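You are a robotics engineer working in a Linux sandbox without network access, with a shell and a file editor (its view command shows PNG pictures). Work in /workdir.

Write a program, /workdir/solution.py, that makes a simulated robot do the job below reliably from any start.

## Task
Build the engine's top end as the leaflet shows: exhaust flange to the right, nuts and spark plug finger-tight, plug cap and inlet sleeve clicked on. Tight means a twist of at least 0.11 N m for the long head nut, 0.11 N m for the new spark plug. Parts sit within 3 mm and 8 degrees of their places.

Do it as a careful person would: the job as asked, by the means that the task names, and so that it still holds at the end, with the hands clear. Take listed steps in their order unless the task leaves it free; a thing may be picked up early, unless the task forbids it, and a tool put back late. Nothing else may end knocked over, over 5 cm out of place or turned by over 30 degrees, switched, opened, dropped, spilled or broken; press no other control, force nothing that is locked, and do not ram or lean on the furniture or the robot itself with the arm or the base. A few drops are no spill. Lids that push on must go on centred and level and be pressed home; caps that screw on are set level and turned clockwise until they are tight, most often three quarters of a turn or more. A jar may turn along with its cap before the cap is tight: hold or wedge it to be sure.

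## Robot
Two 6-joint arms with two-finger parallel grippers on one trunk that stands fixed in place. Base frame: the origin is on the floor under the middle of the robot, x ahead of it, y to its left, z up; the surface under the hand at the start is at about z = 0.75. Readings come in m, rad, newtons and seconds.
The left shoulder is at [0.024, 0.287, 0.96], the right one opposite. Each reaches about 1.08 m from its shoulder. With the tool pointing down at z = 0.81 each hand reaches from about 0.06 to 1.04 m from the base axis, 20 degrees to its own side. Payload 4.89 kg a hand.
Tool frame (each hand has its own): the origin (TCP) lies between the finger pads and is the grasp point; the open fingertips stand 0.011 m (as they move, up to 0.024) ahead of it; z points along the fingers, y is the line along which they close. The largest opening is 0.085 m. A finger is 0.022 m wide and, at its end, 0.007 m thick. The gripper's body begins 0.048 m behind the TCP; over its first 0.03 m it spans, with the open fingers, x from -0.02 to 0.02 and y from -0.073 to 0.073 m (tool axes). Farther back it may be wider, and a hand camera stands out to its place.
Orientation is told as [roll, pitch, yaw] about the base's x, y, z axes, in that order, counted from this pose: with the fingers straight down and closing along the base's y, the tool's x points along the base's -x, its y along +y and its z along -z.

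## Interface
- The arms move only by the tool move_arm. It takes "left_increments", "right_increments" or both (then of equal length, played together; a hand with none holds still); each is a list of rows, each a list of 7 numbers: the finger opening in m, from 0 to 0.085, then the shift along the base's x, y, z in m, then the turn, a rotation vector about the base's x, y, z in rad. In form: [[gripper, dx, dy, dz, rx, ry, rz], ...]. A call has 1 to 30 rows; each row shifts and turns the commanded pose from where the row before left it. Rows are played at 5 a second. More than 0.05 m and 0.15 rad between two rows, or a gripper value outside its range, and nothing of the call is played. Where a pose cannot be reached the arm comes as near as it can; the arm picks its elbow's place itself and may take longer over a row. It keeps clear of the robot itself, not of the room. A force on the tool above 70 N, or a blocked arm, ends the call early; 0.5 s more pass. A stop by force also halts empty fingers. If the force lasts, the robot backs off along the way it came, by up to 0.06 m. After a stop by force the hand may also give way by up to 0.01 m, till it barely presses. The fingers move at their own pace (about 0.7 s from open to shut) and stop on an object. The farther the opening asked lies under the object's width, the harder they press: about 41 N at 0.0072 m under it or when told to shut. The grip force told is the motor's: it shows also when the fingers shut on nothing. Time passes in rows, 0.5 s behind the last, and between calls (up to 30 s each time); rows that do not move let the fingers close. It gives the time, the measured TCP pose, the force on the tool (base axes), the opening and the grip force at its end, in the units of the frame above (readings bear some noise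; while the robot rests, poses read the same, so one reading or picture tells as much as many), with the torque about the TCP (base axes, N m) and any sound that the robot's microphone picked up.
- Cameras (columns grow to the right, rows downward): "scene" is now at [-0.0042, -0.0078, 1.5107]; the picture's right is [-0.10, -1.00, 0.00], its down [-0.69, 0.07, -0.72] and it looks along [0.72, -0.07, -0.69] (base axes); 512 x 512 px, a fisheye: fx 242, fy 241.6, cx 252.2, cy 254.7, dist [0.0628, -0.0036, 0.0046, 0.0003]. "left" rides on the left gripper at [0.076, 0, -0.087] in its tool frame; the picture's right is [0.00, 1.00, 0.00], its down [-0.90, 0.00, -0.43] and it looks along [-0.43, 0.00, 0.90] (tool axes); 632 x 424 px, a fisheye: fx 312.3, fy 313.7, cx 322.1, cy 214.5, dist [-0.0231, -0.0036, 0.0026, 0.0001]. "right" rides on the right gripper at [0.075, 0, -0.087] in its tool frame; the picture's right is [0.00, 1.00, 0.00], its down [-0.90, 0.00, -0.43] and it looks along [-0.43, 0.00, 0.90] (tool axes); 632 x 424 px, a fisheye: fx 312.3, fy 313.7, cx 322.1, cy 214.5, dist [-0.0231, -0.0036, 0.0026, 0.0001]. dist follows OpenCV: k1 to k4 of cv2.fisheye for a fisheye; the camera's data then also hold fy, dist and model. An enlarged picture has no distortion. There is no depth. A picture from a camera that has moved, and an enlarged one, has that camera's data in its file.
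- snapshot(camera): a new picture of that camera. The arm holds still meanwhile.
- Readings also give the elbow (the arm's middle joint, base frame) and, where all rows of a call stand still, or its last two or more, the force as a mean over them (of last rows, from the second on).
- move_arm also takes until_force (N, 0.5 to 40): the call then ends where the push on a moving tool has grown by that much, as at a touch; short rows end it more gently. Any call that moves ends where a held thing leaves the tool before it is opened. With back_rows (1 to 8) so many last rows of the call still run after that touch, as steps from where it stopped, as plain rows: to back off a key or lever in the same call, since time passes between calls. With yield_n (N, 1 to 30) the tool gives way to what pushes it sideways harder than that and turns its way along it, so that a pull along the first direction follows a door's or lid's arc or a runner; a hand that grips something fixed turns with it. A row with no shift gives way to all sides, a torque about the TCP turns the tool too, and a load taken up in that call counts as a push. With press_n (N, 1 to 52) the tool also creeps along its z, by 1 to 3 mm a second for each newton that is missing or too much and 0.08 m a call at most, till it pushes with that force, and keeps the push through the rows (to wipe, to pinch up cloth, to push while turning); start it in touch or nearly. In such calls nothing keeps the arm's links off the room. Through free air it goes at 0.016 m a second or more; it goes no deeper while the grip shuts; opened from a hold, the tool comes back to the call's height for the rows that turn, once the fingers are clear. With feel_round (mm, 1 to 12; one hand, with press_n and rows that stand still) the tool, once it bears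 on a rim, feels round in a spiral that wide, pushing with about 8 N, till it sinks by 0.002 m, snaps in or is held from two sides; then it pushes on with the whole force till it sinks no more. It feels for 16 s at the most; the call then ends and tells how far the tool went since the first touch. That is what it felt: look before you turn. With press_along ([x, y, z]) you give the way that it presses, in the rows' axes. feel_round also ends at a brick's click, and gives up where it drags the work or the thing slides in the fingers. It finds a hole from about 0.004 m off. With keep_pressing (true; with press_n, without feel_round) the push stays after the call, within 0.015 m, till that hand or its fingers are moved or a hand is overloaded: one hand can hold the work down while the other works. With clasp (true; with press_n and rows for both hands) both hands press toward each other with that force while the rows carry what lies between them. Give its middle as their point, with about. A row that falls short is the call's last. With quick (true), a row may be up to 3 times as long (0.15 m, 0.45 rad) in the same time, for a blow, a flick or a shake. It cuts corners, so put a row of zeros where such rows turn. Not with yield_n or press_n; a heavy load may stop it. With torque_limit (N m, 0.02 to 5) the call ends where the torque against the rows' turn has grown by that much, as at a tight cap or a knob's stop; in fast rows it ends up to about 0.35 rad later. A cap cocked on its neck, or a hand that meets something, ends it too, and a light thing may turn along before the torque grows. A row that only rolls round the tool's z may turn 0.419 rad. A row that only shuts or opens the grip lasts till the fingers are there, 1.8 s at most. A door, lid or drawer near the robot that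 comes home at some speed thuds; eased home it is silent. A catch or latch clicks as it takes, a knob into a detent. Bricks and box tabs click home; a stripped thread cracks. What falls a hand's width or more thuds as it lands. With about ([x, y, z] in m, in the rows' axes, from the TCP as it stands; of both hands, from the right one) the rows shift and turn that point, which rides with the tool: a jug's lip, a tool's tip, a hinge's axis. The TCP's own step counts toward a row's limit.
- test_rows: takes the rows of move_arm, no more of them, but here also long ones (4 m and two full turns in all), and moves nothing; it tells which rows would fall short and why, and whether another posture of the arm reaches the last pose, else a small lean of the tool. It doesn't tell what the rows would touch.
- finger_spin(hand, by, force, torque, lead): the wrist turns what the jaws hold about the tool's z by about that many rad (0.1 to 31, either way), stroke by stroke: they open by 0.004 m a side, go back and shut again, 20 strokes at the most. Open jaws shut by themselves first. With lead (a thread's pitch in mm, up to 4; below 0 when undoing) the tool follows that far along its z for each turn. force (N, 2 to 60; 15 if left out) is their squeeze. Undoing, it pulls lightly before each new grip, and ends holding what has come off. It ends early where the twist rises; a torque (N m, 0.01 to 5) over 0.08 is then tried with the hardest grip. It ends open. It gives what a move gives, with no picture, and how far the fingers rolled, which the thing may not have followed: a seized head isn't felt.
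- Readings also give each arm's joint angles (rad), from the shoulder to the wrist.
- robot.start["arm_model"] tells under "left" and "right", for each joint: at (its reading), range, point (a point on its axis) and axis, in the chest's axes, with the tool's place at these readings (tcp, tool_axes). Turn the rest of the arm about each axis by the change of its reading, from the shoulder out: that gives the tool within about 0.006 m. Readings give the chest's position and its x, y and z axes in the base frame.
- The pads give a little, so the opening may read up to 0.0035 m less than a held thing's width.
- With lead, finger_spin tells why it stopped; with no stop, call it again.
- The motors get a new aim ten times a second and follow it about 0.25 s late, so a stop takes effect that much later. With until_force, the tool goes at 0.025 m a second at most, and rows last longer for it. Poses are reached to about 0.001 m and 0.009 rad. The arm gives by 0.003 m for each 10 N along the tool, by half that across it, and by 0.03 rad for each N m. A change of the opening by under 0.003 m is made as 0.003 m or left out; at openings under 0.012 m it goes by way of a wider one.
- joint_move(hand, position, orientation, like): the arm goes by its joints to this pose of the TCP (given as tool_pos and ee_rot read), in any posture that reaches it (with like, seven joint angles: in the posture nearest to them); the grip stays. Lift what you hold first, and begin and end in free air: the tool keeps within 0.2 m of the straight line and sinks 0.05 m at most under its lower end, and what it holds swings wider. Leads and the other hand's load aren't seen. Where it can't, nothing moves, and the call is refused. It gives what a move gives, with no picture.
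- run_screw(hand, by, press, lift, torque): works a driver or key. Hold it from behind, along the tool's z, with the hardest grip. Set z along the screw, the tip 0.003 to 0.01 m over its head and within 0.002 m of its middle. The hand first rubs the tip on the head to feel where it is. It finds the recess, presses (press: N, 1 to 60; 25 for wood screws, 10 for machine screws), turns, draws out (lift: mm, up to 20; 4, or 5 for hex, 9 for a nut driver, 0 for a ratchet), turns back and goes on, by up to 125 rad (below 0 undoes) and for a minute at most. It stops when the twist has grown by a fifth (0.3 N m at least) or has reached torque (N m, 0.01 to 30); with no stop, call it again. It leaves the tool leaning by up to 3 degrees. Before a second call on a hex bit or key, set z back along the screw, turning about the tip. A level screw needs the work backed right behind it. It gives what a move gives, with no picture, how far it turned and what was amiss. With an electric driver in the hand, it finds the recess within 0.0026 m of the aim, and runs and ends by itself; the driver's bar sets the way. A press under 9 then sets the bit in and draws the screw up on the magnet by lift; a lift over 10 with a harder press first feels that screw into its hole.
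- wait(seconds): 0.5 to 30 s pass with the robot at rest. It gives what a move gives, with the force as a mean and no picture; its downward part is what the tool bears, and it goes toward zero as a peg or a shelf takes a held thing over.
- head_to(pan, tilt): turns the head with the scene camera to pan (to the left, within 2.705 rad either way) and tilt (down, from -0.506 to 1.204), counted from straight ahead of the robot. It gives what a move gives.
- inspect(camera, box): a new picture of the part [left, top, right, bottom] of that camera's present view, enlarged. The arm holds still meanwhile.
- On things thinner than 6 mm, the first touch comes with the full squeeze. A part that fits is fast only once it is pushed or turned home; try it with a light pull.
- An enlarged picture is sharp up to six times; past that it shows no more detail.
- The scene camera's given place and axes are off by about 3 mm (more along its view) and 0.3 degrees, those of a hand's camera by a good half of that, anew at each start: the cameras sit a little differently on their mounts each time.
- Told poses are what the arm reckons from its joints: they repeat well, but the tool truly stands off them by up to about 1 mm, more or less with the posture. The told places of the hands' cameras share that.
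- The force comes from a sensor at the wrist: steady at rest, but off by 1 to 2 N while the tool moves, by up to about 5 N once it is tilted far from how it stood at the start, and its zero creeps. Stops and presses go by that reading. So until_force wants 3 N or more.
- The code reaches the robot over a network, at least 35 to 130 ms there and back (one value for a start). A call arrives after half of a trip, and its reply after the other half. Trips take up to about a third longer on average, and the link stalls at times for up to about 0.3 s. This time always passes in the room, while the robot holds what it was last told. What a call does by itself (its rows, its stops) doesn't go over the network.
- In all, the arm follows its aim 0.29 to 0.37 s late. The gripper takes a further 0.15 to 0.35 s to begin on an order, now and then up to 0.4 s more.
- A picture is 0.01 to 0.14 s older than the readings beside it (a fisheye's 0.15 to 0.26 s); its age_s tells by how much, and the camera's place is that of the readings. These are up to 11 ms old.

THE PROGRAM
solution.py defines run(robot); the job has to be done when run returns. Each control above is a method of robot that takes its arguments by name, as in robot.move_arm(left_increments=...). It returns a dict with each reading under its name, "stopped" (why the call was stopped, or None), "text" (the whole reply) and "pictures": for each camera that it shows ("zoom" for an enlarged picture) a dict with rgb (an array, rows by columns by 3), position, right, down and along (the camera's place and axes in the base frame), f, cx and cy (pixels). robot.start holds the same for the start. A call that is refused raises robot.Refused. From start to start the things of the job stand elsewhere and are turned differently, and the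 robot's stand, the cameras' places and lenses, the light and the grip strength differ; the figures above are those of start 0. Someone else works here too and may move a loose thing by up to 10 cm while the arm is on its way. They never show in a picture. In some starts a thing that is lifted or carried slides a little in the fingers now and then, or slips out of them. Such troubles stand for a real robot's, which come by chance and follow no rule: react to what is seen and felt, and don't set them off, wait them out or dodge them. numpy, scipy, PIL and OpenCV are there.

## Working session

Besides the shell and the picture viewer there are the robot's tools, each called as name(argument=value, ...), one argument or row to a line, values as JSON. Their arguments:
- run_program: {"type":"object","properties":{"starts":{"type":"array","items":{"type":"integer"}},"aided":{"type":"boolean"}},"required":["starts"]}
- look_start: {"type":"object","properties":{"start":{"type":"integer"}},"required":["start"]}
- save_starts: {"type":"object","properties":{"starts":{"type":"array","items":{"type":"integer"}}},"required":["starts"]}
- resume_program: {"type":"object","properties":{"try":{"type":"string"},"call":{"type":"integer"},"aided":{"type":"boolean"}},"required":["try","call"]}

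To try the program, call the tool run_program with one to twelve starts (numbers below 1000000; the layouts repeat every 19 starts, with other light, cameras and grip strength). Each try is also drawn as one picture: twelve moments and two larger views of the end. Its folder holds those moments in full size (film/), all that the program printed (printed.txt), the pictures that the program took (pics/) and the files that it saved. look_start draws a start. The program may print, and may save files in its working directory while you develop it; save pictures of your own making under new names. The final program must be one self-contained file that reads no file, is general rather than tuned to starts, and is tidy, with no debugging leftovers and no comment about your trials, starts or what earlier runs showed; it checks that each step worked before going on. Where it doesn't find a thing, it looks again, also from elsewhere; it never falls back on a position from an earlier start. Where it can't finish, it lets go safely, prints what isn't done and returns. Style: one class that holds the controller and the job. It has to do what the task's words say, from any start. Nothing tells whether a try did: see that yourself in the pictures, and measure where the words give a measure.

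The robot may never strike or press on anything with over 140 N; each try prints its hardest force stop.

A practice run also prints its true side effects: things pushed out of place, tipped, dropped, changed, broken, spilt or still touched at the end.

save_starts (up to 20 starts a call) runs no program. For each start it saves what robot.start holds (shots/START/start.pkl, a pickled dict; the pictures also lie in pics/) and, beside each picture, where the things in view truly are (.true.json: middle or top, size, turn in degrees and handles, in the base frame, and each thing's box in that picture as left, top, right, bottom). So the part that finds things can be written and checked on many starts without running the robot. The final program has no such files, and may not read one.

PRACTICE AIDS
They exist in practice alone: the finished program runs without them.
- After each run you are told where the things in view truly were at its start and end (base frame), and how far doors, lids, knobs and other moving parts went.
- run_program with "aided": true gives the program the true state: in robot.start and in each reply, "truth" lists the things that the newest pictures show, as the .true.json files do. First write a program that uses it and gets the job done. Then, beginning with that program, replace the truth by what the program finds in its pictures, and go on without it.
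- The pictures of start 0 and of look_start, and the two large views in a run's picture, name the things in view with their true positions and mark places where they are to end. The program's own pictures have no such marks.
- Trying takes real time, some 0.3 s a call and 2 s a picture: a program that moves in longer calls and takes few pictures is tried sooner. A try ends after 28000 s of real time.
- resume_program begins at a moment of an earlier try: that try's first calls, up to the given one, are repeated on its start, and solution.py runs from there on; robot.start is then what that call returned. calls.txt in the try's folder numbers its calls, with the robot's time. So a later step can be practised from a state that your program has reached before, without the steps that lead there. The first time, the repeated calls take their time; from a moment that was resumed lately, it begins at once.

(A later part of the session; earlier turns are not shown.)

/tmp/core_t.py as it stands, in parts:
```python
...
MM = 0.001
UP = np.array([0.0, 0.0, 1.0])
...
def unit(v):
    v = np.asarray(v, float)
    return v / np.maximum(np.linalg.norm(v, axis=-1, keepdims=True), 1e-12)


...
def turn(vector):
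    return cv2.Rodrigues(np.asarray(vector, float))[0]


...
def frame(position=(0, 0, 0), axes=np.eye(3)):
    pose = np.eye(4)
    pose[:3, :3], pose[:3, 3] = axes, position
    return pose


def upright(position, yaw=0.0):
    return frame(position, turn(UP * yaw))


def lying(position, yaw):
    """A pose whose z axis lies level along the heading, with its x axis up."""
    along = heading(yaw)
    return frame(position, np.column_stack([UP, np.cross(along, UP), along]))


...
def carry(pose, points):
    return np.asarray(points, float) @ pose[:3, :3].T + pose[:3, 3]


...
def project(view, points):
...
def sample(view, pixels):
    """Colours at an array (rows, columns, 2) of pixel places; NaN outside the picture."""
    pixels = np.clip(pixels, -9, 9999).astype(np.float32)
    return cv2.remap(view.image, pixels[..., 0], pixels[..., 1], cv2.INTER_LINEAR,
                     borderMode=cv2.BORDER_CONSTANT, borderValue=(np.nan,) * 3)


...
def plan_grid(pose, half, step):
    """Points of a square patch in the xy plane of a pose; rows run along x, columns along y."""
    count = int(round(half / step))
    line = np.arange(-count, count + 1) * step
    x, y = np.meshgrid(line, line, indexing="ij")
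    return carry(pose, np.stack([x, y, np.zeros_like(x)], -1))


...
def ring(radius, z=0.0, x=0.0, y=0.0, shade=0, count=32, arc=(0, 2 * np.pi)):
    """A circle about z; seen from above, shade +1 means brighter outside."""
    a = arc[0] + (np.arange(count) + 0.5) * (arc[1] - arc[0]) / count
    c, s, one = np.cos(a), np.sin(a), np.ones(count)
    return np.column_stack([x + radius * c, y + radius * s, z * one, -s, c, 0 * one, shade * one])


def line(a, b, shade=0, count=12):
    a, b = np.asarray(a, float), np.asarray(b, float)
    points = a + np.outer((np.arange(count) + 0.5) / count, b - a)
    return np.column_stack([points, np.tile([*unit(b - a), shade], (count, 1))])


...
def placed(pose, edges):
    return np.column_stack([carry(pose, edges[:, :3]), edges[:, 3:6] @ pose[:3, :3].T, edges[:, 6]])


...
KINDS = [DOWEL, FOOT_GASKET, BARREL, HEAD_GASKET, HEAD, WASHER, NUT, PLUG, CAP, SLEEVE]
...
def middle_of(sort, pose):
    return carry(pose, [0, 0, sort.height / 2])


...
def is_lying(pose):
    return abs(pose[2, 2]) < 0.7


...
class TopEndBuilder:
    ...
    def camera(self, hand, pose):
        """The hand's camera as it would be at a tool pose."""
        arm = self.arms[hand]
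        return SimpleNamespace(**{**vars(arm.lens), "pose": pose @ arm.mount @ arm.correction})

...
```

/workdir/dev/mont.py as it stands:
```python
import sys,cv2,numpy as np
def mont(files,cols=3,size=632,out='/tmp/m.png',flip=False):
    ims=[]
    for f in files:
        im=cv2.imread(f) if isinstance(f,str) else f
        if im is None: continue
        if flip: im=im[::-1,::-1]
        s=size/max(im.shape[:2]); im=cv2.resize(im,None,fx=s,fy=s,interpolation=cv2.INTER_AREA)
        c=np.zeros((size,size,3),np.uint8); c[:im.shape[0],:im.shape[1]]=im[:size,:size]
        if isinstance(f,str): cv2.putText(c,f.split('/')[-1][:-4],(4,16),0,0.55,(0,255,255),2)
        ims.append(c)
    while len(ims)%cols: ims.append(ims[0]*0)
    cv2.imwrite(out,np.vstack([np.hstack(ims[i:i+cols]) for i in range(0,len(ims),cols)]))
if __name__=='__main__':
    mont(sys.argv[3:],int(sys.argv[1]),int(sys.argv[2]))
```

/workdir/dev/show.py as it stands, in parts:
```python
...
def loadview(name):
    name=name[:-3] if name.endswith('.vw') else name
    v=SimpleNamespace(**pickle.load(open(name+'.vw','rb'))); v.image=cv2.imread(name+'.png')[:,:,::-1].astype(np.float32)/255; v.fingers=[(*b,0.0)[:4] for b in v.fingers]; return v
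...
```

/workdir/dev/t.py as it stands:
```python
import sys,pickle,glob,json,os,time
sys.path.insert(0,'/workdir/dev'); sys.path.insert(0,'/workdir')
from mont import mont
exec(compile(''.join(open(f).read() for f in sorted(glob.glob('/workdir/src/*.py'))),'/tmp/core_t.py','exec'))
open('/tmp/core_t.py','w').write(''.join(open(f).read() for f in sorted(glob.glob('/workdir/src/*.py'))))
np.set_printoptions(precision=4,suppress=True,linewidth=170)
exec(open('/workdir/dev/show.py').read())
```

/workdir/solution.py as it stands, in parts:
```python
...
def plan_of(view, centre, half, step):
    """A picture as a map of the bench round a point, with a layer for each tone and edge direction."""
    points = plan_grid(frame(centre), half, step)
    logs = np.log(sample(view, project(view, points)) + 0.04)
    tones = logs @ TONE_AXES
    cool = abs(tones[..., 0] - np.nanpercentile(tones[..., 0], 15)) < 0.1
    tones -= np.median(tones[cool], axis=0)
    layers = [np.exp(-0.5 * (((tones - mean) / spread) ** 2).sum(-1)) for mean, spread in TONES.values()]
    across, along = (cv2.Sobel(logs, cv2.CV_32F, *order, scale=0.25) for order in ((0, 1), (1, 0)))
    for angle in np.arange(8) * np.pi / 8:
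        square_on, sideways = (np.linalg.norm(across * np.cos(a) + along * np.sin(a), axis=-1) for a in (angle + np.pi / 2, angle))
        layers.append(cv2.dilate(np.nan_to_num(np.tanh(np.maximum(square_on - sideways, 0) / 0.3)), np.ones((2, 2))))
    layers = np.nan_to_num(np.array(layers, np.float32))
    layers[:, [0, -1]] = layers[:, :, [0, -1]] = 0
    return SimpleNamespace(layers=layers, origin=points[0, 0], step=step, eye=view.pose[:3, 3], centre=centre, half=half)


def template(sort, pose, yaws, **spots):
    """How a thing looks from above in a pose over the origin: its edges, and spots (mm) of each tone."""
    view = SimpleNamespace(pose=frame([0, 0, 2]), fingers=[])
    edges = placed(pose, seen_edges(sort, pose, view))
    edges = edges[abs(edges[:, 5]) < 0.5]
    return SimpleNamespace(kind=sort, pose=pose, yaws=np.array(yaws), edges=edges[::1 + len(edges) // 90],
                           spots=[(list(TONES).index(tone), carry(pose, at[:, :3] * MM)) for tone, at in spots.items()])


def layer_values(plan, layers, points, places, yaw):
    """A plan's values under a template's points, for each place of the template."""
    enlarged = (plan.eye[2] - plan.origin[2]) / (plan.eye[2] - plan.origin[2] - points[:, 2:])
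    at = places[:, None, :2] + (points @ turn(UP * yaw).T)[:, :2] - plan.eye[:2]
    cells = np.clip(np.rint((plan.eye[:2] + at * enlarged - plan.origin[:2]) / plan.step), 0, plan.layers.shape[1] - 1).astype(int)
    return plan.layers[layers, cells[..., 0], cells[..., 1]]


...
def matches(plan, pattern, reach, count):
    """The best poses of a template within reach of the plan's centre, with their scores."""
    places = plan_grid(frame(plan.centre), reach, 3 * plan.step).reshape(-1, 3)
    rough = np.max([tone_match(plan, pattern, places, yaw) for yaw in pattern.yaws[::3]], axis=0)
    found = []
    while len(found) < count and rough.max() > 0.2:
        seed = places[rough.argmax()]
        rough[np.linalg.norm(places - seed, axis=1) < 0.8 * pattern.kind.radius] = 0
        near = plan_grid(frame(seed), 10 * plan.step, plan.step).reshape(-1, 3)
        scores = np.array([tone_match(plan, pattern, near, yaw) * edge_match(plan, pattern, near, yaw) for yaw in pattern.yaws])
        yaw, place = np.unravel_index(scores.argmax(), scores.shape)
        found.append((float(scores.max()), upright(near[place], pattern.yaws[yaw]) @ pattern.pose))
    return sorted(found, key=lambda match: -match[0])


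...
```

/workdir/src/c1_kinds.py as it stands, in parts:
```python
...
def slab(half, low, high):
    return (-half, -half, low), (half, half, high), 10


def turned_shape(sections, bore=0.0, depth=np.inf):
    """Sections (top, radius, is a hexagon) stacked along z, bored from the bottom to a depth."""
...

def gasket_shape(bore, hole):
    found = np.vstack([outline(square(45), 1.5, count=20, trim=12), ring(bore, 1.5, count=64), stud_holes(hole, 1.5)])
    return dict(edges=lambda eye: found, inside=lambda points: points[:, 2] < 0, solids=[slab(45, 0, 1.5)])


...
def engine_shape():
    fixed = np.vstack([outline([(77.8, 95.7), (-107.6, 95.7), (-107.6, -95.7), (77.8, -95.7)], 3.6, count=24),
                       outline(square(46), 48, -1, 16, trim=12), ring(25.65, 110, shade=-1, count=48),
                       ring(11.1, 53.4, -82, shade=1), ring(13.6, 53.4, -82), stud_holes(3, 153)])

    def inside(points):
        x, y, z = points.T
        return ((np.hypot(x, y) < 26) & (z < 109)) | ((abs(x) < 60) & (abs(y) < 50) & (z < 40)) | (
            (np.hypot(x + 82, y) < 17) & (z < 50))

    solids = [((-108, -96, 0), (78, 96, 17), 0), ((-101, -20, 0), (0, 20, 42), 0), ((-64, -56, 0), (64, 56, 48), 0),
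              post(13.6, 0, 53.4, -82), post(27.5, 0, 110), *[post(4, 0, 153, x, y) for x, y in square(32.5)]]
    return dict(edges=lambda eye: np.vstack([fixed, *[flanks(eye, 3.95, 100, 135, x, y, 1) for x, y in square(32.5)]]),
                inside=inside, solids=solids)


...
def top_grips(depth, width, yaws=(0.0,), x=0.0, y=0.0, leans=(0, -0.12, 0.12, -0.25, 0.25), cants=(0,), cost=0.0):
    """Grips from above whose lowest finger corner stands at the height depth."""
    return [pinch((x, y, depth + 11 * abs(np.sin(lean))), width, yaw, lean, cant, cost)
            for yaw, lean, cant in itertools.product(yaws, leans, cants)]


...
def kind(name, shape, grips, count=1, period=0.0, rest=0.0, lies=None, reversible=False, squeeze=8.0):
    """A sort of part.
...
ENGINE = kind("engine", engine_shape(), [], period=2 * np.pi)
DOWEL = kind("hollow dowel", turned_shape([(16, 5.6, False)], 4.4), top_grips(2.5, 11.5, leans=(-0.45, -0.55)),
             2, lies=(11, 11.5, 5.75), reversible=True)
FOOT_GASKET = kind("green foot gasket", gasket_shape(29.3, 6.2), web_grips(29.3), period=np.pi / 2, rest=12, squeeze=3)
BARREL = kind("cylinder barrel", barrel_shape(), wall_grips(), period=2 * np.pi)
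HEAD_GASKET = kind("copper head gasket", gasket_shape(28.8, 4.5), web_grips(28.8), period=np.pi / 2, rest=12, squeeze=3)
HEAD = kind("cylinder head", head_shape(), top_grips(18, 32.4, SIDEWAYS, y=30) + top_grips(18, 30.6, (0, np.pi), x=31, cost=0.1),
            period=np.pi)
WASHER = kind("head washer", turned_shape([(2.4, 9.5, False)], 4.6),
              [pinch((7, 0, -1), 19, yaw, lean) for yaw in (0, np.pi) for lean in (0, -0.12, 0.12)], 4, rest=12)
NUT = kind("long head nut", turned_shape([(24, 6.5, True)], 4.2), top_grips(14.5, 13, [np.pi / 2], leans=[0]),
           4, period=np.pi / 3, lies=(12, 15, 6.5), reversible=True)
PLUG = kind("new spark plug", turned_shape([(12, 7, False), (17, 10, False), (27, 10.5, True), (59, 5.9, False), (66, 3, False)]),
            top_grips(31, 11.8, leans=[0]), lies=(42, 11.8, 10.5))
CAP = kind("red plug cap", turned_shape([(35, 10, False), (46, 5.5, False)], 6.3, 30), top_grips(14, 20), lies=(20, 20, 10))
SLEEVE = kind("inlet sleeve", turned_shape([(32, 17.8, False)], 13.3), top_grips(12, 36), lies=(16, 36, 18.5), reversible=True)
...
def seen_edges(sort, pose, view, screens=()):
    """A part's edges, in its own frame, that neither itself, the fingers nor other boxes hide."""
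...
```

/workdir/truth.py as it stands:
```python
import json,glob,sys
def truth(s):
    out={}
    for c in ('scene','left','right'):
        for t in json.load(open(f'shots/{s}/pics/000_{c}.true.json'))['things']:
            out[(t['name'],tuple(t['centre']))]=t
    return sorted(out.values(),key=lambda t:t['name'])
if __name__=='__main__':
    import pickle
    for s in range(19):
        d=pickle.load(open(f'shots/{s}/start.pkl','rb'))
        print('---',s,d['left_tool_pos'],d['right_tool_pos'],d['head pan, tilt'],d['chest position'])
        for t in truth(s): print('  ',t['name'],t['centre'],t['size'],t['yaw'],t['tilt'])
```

View /tmp/m.png

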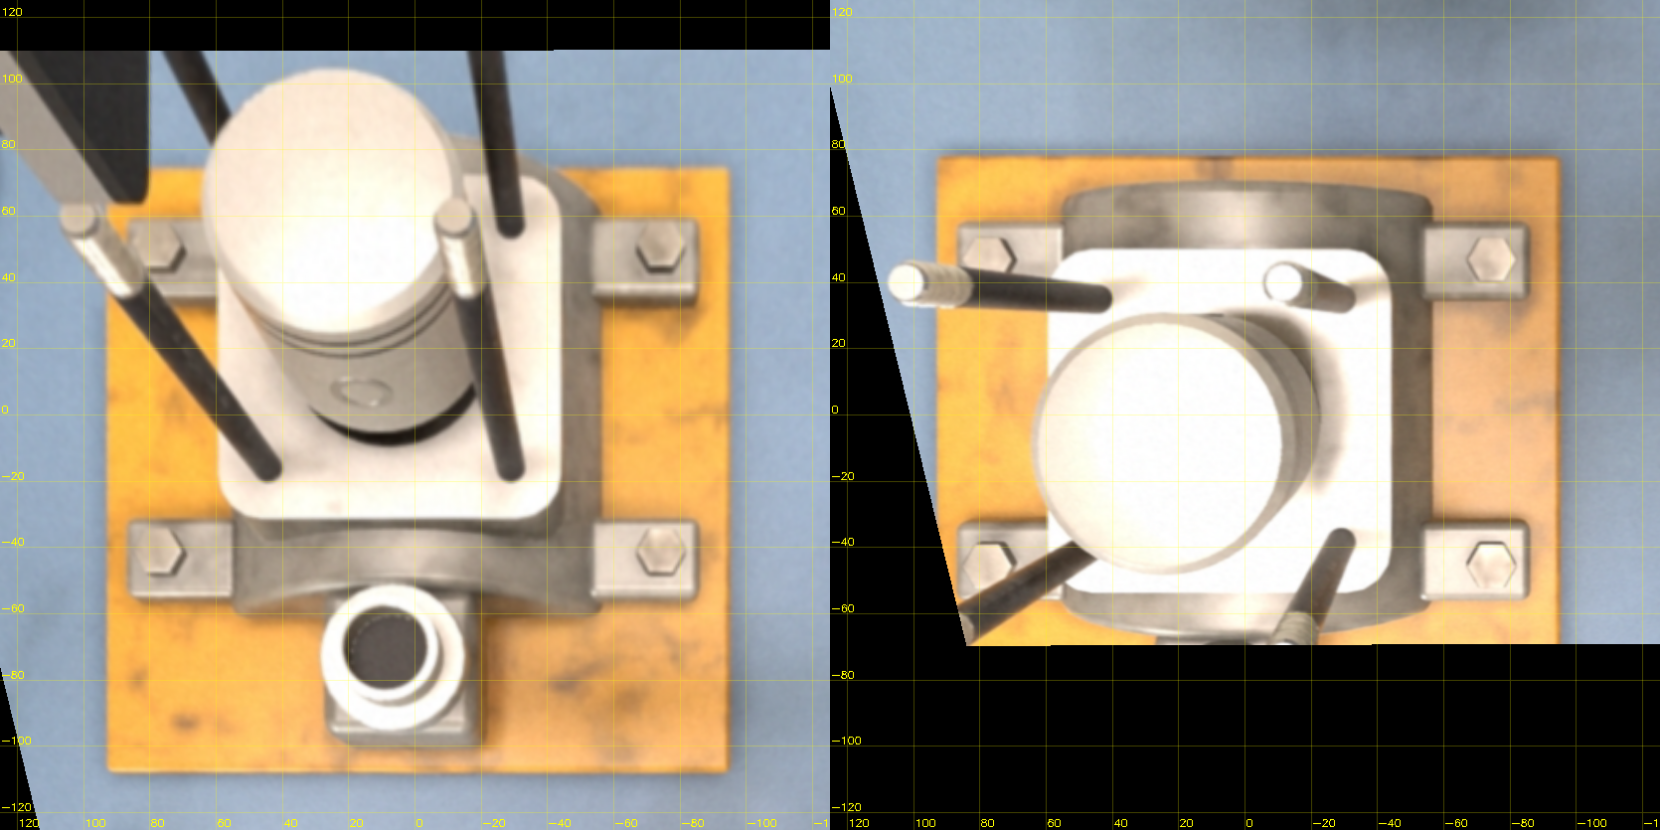

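```bash
cd /workdir && python3 - <<'EOF'
import re
p='src/c1_kinds.py'; s=open(p).read()
s=s.replace('''    solids = [((-108, -96, 0), (78, 96, 17), 0), ((-101, -20, 0), (0, 20, 42), 0), ((-64, -56, 0), (64, 56, 48), 0),
''','''    solids = [((-108, -96, 0), (78, 96, 3.6), 0), ((-57, -86, 0), (-34, 86, 17), 0), ((34, -86, 0), (57, 86, 17), 0),
              ((-102, -22, 0), (0, 22, 42), 0), ((-65, -55, 0), (65, 55, 36), 0), slab(46, 0, 48),
''')
s=s.replace('''def gasket_shape(bore, hole):''','''def dowel_shape():
    """The dowel mirrors its surroundings, so from near its axis only the nearer end shows."""
    tube = turned_shape([(16, 5.6, False)], 4.4)

    def edges(eye):
        if abs(unit(eye)[2]) < 0.75:
            return tube["edges"](eye)
        return np.vstack([ring(radius, 16.0 * (eye[2] > 0), shade=shade) for radius, shade in ((4.4, 0), (5.6, 0))])

    return {**tube, "edges": edges}


def gasket_shape(bore, hole):''')
s=s.replace('''turned_shape([(16, 5.6, False)], 4.4), top_grips(2.5''','''dowel_shape(), top_grips(2.5''')
open(p,'w').write(s)
EOF
cat > src/c2_find.py <<'EOF'


# ---------------------------------------------------------------- finding things on the bench
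# A tone is a colour relative to the bench's blue: warmth, greenness and lightness, each with its
# tolerance. That holds under any light and for any camera.

TONE_AXES = np.array([[1, -0.5, 1 / 3], [0, 1, 1 / 3], [-1, -0.5, 1 / 3]], np.float32)
TONES = {"bench": ((0.02, 0, 0), (0.12, 0.05, 0.9)), "steel": ((0.35, 0, 0.15), (0.17, 0.05, 0.7)),
         "white": ((0.33, 0, 0.5), (0.2, 0.05, 0.35)), "dark": ((0.35, 0, -0.6), (0.14, 0.05, 0.4)),
         "brass": ((0.72, 0.17, 0), (0.3, 0.08, 0.9)), "orange": ((1.3, 0.12, 0), (0.5, 0.12, 0.8)),
         "copper": ((1.15, 0.01, 0), (0.4, 0.07, 0.8)), "red": ((1.25, -0.38, -0.3), (0.45, 0.15, 0.8)),
         "green": ((0.27, 0.27, 0), (0.15, 0.09, 0.6))}


def plan_of(view, centre, half, step):
    """A picture as a map of the bench round a point, with a layer for each tone and edge direction."""
    points = plan_grid(frame(centre), half, step)
    logs = np.log(sample(view, project(view, points)) + 0.04)
    tones = logs @ TONE_AXES
    cool = abs(tones[..., 0] - np.nanpercentile(tones[..., 0], 15)) < 0.1
    tones -= np.median(tones[cool], axis=0)
    layers = [np.exp(-0.5 * (((tones - mean) / spread) ** 2).sum(-1)) for mean, spread in TONES.values()]
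    across, along = (cv2.Sobel(logs, cv2.CV_32F, *order, scale=0.25) for order in ((0, 1), (1, 0)))
    for angle in np.arange(8) * np.pi / 8:
        square_on, sideways = (np.linalg.norm(across * np.cos(a) + along * np.sin(a), axis=-1) for a in (angle + np.pi / 2, angle))
        layers.append(cv2.dilate(np.nan_to_num(np.tanh(np.maximum(square_on - sideways, 0) / 0.3)), np.ones((2, 2))))
    layers = np.nan_to_num(np.array(layers, np.float32))
    layers[:, [0, -1]] = layers[:, :, [0, -1]] = 0
    return SimpleNamespace(layers=layers, origin=points[0, 0], step=step, eye=view.pose[:3, 3], centre=centre, half=half)


def template(sort, pose, yaws, **spots):
    """How a thing looks from above in a pose over the origin: its edges, and spots (mm) of each tone."""
    view = SimpleNamespace(pose=frame([0, 0, 2]), fingers=[])
    edges = placed(pose, seen_edges(sort, pose, view))
    edges = edges[abs(edges[:, 5]) < 0.5]
    return SimpleNamespace(kind=sort, pose=pose, yaws=np.array(yaws), edges=edges[::1 + len(edges) // 90],
                           spots=[(list(TONES).index(tone), carry(pose, at[:, :3] * MM)) for tone, at in spots.items()])


def layer_values(plan, layers, points, places, yaw):
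    """A plan's values under a template's points, for each place of the template."""
    enlarged = (plan.eye[2] - plan.origin[2]) / (plan.eye[2] - plan.origin[2] - points[:, 2:])
    at = places[:, None, :2] + (points @ turn(UP * yaw).T)[:, :2] - plan.eye[:2]
    cells = np.clip(np.rint((plan.eye[:2] + at * enlarged - plan.origin[:2]) / plan.step), 0, plan.layers.shape[1] - 1).astype(int)
    return plan.layers[layers, cells[..., 0], cells[..., 1]]


def tone_match(plan, pattern, places, yaw):
    shares = [layer_values(plan, layer, points, places, yaw).mean(1) for layer, points in pattern.spots]
    return np.prod(shares, axis=0) ** (1 / len(shares))


def edge_match(plan, pattern, places, yaw):
    directions = np.rint((np.arctan2(pattern.edges[:, 4], pattern.edges[:, 3]) + yaw) * 8 / np.pi).astype(int) % 8
    return layer_values(plan, len(TONES) + directions, pattern.edges[:, :3], places, yaw).mean(1)


def matches(plan, pattern, reach, count):
    """The best poses of a template within reach of the plan's centre, with their scores."""
    def scores(places, yaws):
        return np.array([tone_match(plan, pattern, places, yaw) * edge_match(plan, pattern, places, yaw) for yaw in yaws])

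    places = plan_grid(frame(plan.centre), reach, plan.step * (1 if len(pattern.yaws) == 1 else 2)).reshape(-1, 3)
    layer, points = pattern.spots[0]
    hue = np.max([layer_values(plan, layer, points[::2], places, yaw).mean(1) for yaw in pattern.yaws[::9]], axis=0)
    best = np.argsort(-hue)[:30000 // len(pattern.yaws[::3])]
    places = places[best[hue[best] > 0.15]]
    rough, found = scores(places, pattern.yaws[::3]).max(0), []
    while len(found) < count and rough.max(initial=0) > 0.08:
        seed = places[rough.argmax()]
        rough[np.linalg.norm(places - seed, axis=1) < 0.8 * pattern.kind.radius] = 0
        near = plan_grid(frame(seed), 3 * plan.step, plan.step).reshape(-1, 3)
        fine = scores(near, pattern.yaws)
        yaw, place = np.unravel_index(fine.argmax(), fine.shape)
        found.append((float(fine.max()), upright(near[place], pattern.yaws[yaw]) @ pattern.pose))
    return sorted(found, key=lambda match: -match[0])


def degrees(start, stop, step):
    return np.radians(np.arange(start, stop, step))


def stripes(x, ys, low, high, count=4):
    """Spots along z on the upper side of a part that lies down."""
    return np.vstack([line([x, side * y, low], [x, side * y, high], count=count) for y in ys for side in (-1, 1)])


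def standing(sort, rest=0, **spots):
    yaws = degrees(0, np.degrees(sort.period) - 1, 2.5) if sort.period else [0.0]
    return template(sort, frame(rest * MM * UP), yaws, **spots)


def laid(sort, **spots):
    pose = lying([-sort.height / 2, 0, sort.lies_at], 0)
    return template(sort, pose, degrees(0, 180 if sort.reversible else 360, 4), **spots)


def sheet_shape():
    found = line([0, 212, 0], [0, -212, 0], count=40), line([0, -212, 0], [120, -212, 0]), line([120, 212, 0], [0, 212, 0])
    return dict(edges=lambda eye: np.vstack(found), inside=lambda points: points[:, 2] < -9, solids=[((0, -212, -8), (304, 212, 2), 0)])


SHEET = kind("leaflet", sheet_shape(), [])
SHEET_LOOK = template(SHEET, frame(axes=turn([0, -np.radians(61), 0])), degrees(-21, 22, 1.5),
                      white=np.vstack([line([x, -200, 0], [x, 200, 0], count=20) for x in (12, 70)]),
                      bench=np.vstack([line([-12, -230, 0], [-12, 230, 0]), *[line([0, y, 0], [30, y, 0], count=4) for y in (-230, 230)]]))
ENGINE_LOOK = template(ENGINE, frame(), degrees(-12, 13, 2),
                       orange=np.vstack([line([-95, side * 30, 4], [-95, side * 88, 4], count=6) for side in (-1, 1)]
                                        + [line([-20, side * 80, 4], [20, side * 80, 4], count=4) for side in (-1, 1)]),
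                       steel=ring(15, 110, count=6))
WEBS = np.vstack([ring(37, 1.5, count=3, arc=(a - 0.5, a + 0.5)) for a in degrees(0, 360, 90)])
PART_LOOKS = [
    standing(BARREL, white=WEBS + [0, 0, 68.5, 0, 0, 0, 0], copper=line([64, -8, 49], [64, 8, 49], count=4)),
    standing(HEAD, steel=ring(42, 15, count=16)),
    *[standing(FOOT_GASKET, rest, green=WEBS) for rest in (0, 12)],
    *[standing(HEAD_GASKET, rest, copper=WEBS) for rest in (0, 12)],
    *[standing(WASHER, rest, white=ring(7, 2.4, count=12)) for rest in (0, 12)],
    standing(DOWEL, steel=ring(5, 16, count=12)),
    laid(DOWEL, steel=stripes(5, [1, 4], 1, 15)),
    standing(NUT, brass=np.vstack([ring(5.6, 24, count=12), ring(2, 24, count=4)])),
    laid(NUT, brass=stripes(4, [2, 5.5], 1, 23)),
    *[standing(PLUG, rest, white=ring(4.5, 59, count=12), steel=ring(8.5, 27, count=12)) for rest in (0, 6)],
    laid(PLUG, white=stripes(5, [2], 29, 57), dark=stripes(6, [2, 4], 2, 11, 2)),
    standing(CAP, red=np.vstack([ring(3, 46, count=4), ring(8, 35, count=12)])),
    laid(CAP, red=np.vstack([stripes(7, [3, 7.5], 1, 34), stripes(4, [3], 37, 45, 2)])),
    standing(SLEEVE, dark=ring(15.5, 32, count=16)),
    laid(SLEEVE, dark=stripes(13, [5, 13], 1, 31))]
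EOF
cd dev; python3 - <<'EOF'
s=open('../src/c1_kinds.py').read()
s=s.replace('''top_grips(31, 11.8, leans=[0]), lies''','''top_grips(31, 11.8, [np.pi / 2], leans=[0]), period=np.pi / 3, lies''')
open('../src/c1_kinds.py','w').write(s)
EOF
cat d1.py; python3 d1.py
```

```text
from p1 import *
ims=[]
for s in range(19):
    b=setup(s); v=make_view(b.reading['pictures']['scene']); t0=time.time()
    plan=plan_of(v,np.array([.8,0,.75]),.6,.004)
    me=matches(plan,ENGINE_LOOK,.4,3); ms=matches(plan_of(v,carry(me[0][1],[.22,0,0]),.6,.004),SHEET_LOOK,.22,4)
    print(s,[round(m[0],2) for m in me],np.round((me[0][1]-b.engine)[:2,3]*1000),round(np.degrees(yaw_of(me[0][1]))),[round(m[0],2) for m in ms],np.round((ms[0][1]-me[0][1])[:2,3]*1000),round(time.time()-t0,2))
    im=draw(v,placed(me[0][1],seen_edges(ENGINE,me[0][1],v)),s=3); im=draw(v,placed(ms[0][1],outline([(0,-.212),(.304,-.212),(.304,.212),(0,.212)],0,count=30)),s=3,im=im,col=(0,0,255))
    c=(project(v,carry(b.engine,[.1,0,.05]))*3).astype(int); ims.append(im[c[1]-200:c[1]+200,c[0]-200:c[0]+200])
mont(ims,5,400)Traceback (most recent call last):
  File "/workdir/dev/d1.py", line 4, in <module>
    b=setup(s); v=make_view(b.reading['pictures']['scene']); t0=time.time()
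  File "/workdir/dev/p1.py", line 7, in setup
    b=TopEndBuilder(Mock(s)); T=truth(s); byname={k.name:k for k in KINDS}
                                ~~~~~^^^
  File "/workdir/truth.py", line 5, in truth
    for t in json.load(open(f'shots/{s}/pics/000_{c}.true.json'))['things']:
                       ~~~~^^^^^^^^^^^^^^^^^^^^^^^^^^^^^^^^^^^^^
FileNotFoundError: [Errno 2] No such file or directory: 'shots/0/pics/000_scene.true.json'
```

```bash
cd /workdir && sed -i "s#f'shots/{s}/#f'/workdir/shots/{s}/#g" truth.py && python3 dev/d1.py; cat > dev/d3.py <<'EOF'
from t import *
from truth import truth
from collections import defaultdict
by={k.name:k for k in KINDS}
EXTRA={3:[('hollow dowel',.867,-.169)],6:[('hollow dowel',.847,-.222)],7:[('hollow dowel',.956,-.238)],10:[('hollow dowel',.93,-.124)]}
R=defaultdict(lambda:([],[]))
for s in map(int,sys.argv[1:]):
    T=[(t['name'],np.array(t['centre']),t['tilt']>45) for t in truth(s)]+[(n,np.array([x,y,.758]),False) for n,x,y in EXTRA.get(s,[])]
    for f in sorted(glob.glob(f'/workdir/runs/013_start{s}/s??.vw')):
        v=loadview(f); t0=time.time()
        plans={st:plan_of(v,v.aim,.13+(.08 if st>1.5e-3 else .04),st) for st in(.8e-3,2e-3)}
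        for i,L in enumerate(PART_LOOKS):
            K=L.kind
            for sc,p in matches(plans[2e-3 if K.radius>.04 else .8e-3],L,.13,K.count+2):
                m=middle_of(K,p); ok=any(n==K.name and np.linalg.norm(c-m)<(.011 if K is BARREL else .005) and l==is_lying(p) for n,c,l in T)
                R[i][0 if ok else 1].append((round(sc,2),s,f[-5:-3],*np.round((m-v.engine[:3,3])[:2]*1000).astype(int).tolist()))
print(time.time()-t0)
for i,(a,b) in sorted(R.items()):
    L=PART_LOOKS[i]; print(L.kind.name,'lying' if is_lying(L.pose) else L.pose[2,3]); 
    a=sorted(a); print('    true ',len(a),[x[0] for x in a[::max(1,len(a)//12)]]); print('    false',len(b),sorted(b)[::-1][:5])
EOF
python3 dev/d3.py 1 3 6 7 9 10 11 12 13 14
```

```text
0 [0.52, 0.2, 0.2] [-2.  5.] 0 [0.6, 0.14, 0.12] [188. 112.] 0.58
1 [0.51, 0.22, 0.21] [ 2. -3.] 0 [0.53, 0.12, 0.11] [184.  12.] 0.56
2 [0.49, 0.21, 0.16] [-2.  5.] 0 [0.44, 0.11, 0.11, 0.1] [188. -20.] 0.54
3 [0.48, 0.19, 0.19] [-2.  1.] 0 [0.37, 0.11] [ 184. -100.] 0.51
4 [0.51, 0.18, 0.18] [2. 3.] 0 [0.33, 0.1] [180. -76.] 0.55
5 [0.47, 0.19, 0.19] [2. 3.] 0 [0.31, 0.1, 0.09] [164. -16.] 0.58
6 [0.45, 0.19, 0.16] [6. 5.] 0 [0.39, 0.1, 0.09] [196. -36.] 0.58
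7 [0.51, 0.22, 0.19] [-12.   7.] 0 [0.52, 0.16] [172. -76.] 0.55
8 [0.47, 0.17, 0.15] [2. 5.] 0 [0.4, 0.1, 0.09, 0.08] [172. -12.] 0.61
9 [0.53, 0.21, 0.2] [6. 9.] 0 [0.38, 0.15, 0.11, 0.11] [200.  60.] 0.53
10 [0.33, 0.18, 0.14] [8. 7.] 0 [0.21, 0.11] [168. -48.] 0.53
11 [0.52, 0.2, 0.16] [2. 3.] 0 [0.32, 0.14, 0.11, 0.11] [184. -28.] 0.56
12 [0.5, 0.21, 0.2] [ 6. 11.] 0 [0.27, 0.12, 0.11] [108.  12.] 0.55
13 [0.49, 0.2, 0.19] [ 4. -3.] 0 [0.36, 0.12, 0.11] [180.  12.] 0.57
14 [0.51, 0.19, 0.19] [2. 1.] 0 [0.44, 0.14] [144. 100.] 0.57
15 [0.5, 0.2, 0.18] [6. 1.] 0 [0.55, 0.12, 0.1] [196.  56.] 0.58
16 [0.52, 0.2, 0.2] [-2.  5.] 0 [0.43, 0.12, 0.12] [180.  12.] 0.58
17 [0.52, 0.22, 0.21] [-2.  1.] 0 [0.32, 0.16, 0.1] [ 196. -136.] 0.56
18 [0.53, 0.19, 0.16] [-2.  1.] 0 [0.36, 0.15] [176. -76.] 0.58
2.8623688220977783
cylinder barrel 0.0
    true  13 [0.21, 0.31, 0.56, 0.71, 0.76, 0.76, 0.78, 0.78, 0.81, 0.83, 0.84, 0.85, 0.86]
    false 193 [(0.51, 14, '06', 2, 0), (0.45, 6, '06', 4, -2), (0.45, 3, '06', -2, -2), (0.41, 11, '06', 2, 0), (0.41, 1, '06', 2, 0)]
cylinder head 0.0
    true  18 [0.47, 0.57, 0.62, 0.63, 0.64, 0.66, 0.69, 0.7, 0.71, 0.72, 0.77, 0.77, 0.78, 0.78, 0.78, 0.78, 0.78, 0.8]
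    false 234 [(0.68, 7, '03', 68, 178), (0.6, 9, '02', 78, 200), (0.51, 7, '04', 54, 174), (0.44, 11, '04', 54, 202), (0.42, 12, '03', 144, 174)]
green foot gasket 0.0
    true  0 []
    false 71 [(0.95, 14, '02', 36, 334), (0.93, 14, '01', 38, 336), (0.93, 13, '02', 34, 336), (0.93, 7, '02', 34, 338), (0.93, 3, '02', 34, 336)]
green foot gasket 0.012
    true  20 [0.89, 0.9, 0.9, 0.91, 0.91, 0.92, 0.92, 0.92, 0.92, 0.92, 0.92, 0.93, 0.93, 0.93, 0.93, 0.93, 0.94, 0.94, 0.95, 0.95]
    false 53 [(0.17, 10, '02', 1, 336), (0.17, 6, '01', 2, 336), (0.17, 3, '01', 2, 336), (0.16, 14, '02', 2, 336), (0.16, 14, '01', 0, 336)]
copper head gasket 0.0
    true  0 []
    false 187 [(0.76, 14, '01', -90, 336), (0.72, 13, '01', -90, 338), (0.71, 3, '01', -90, 336), (0.69, 12, '01', -90, 338), (0.69, 9, '01', -90, 336)]
copper head gasket 0.012
    true  10 [0.56, 0.57, 0.61, 0.63, 0.71, 0.71, 0.72, 0.72, 0.73, 0.76]
    false 180 [(0.36, 14, '02', -26, 334), (0.33, 13, '01', -30, 336), (0.33, 3, '01', -30, 336), (0.32, 3, '02', -28, 336), (0.31, 13, '02', -28, 338)]
head washer 0.0
    true  0 []
    false 538 [(0.99, 12, '06', 16, -151), (0.95, 14, '08', -74, -144), (0.95, 14, '05', -74, -151), (0.94, 7, '06', 16, -151), (0.92, 12, '08', -75, -142)]
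head washer 0.012
    true  115 [0.26, 0.56, 0.61, 0.65, 0.69, 0.72, 0.73, 0.75, 0.79, 0.81, 0.83, 0.87, 0.9]
    false 424 [(0.94, 7, '06', 14, -147), (0.76, 7, '07', 15, -147), (0.75, 9, '02', 108, 229), (0.75, 3, '02', 49, 206), (0.74, 7, '08', 15, -147)]
hollow dowel 0.0
    true  26 [0.64, 0.65, 0.67, 0.7, 0.72, 0.72, 0.73, 0.74, 0.75, 0.78, 0.79, 0.84, 0.89]
    false 366 [(0.95, 13, '04', 39, 226), (0.95, 3, '01', 48, 207), (0.95, 1, '02', 95, 216), (0.94, 11, '03', 119, 227), (0.94, 9, '01', 41, 227)]
hollow dowel lying
    true  0 []
    false 396 [(0.79, 6, '06', 49, 63), (0.78, 12, '07', 55, -274), (0.78, 1, '06', 50, 64), (0.77, 9, '03', 29, 201), (0.77, 3, '06', 48, 64)]
long head nut 0.0
    true  2 [0.28, 0.5]
    false 517 [(0.51, 3, '07', 107, -205), (0.45, 12, '08', -64, -267), (0.45, 11, '07', 25, -286), (0.43, 11, '07', 29, -296), (0.42, 9, '08', 33, -197)]
long head nut lying
    true  54 [0.34, 0.4, 0.45, 0.47, 0.49, 0.54, 0.54, 0.56, 0.6, 0.62, 0.63, 0.65, 0.7, 0.73]
    false 485 [(0.44, 7, '05', -55, -189), (0.39, 10, '03', -19, 65), (0.37, 14, '06', 150, -192), (0.36, 9, '06', 40, -188), (0.32, 3, '05', -80, -190)]
new spark plug 0.0
    true  0 []
    false 275 [(0.64, 3, '08', -114, -342), (0.61, 3, '09', -114, -338), (0.46, 3, '06', 44, -74), (0.45, 12, '02', 38, 200), (0.45, 9, '03', 45, 76)]
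new spark plug 0.006
    true  2 [0.6, 0.63]
    false 271 [(0.47, 12, '02', 37, 202), (0.46, 9, '03', 45, 77), (0.46, 3, '06', 43, -73), (0.45, 7, '07', 196, -187), (0.45, 6, '06', 38, -20)]
new spark plug lying
    true  17 [0.51, 0.53, 0.58, 0.59, 0.59, 0.59, 0.59, 0.62, 0.63, 0.64, 0.65, 0.65, 0.66, 0.68, 0.68, 0.69, 0.7]
    false 240 [(0.46, 12, '04', -33, 155), (0.45, 9, '02', 63, 202), (0.43, 13, '02', 56, 223), (0.43, 3, '02', 63, 198), (0.42, 11, '02', 98, 208)]
red plug cap 0.0
    true  2 [0.62, 0.64]
    false 35 [(0.4, 13, '08', -21, -263), (0.4, 9, '09', 25, -344), (0.38, 6, '07', 86, -225), (0.37, 10, '08', 23, -241), (0.37, 6, '06', 81, -190)]
red plug cap lying
    true  17 [0.53, 0.6, 0.64, 0.66, 0.68, 0.7, 0.72, 0.72, 0.74, 0.77, 0.77, 0.77, 0.79, 0.86, 0.86, 0.86, 0.88]
    false 34 [(0.41, 12, '08', 52, -215), (0.33, 14, '08', -17, -269), (0.29, 11, '06', 93, -185), (0.25, 13, '07', -19, -285), (0.25, 10, '07', 39, -240)]
inlet sleeve 0.0
    true  9 [0.48, 0.5, 0.66, 0.7, 0.75, 0.76, 0.77, 0.79, 0.79]
    false 256 [(0.86, 9, '08', -37, -377), (0.79, 13, '07', 88, -378), (0.77, 1, '07', 50, -374), (0.72, 14, '07', 147, -287), (0.72, 11, '09', 48, -465)]
inlet sleeve lying
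    true  0 []
    false 279 [(0.72, 12, '04', -5, 132), (0.59, 7, '03', 49, 207), (0.59, 6, '03', 64, 127), (0.58, 12, '04', -21, 172), (0.56, 9, '02', 40, 203)]
```

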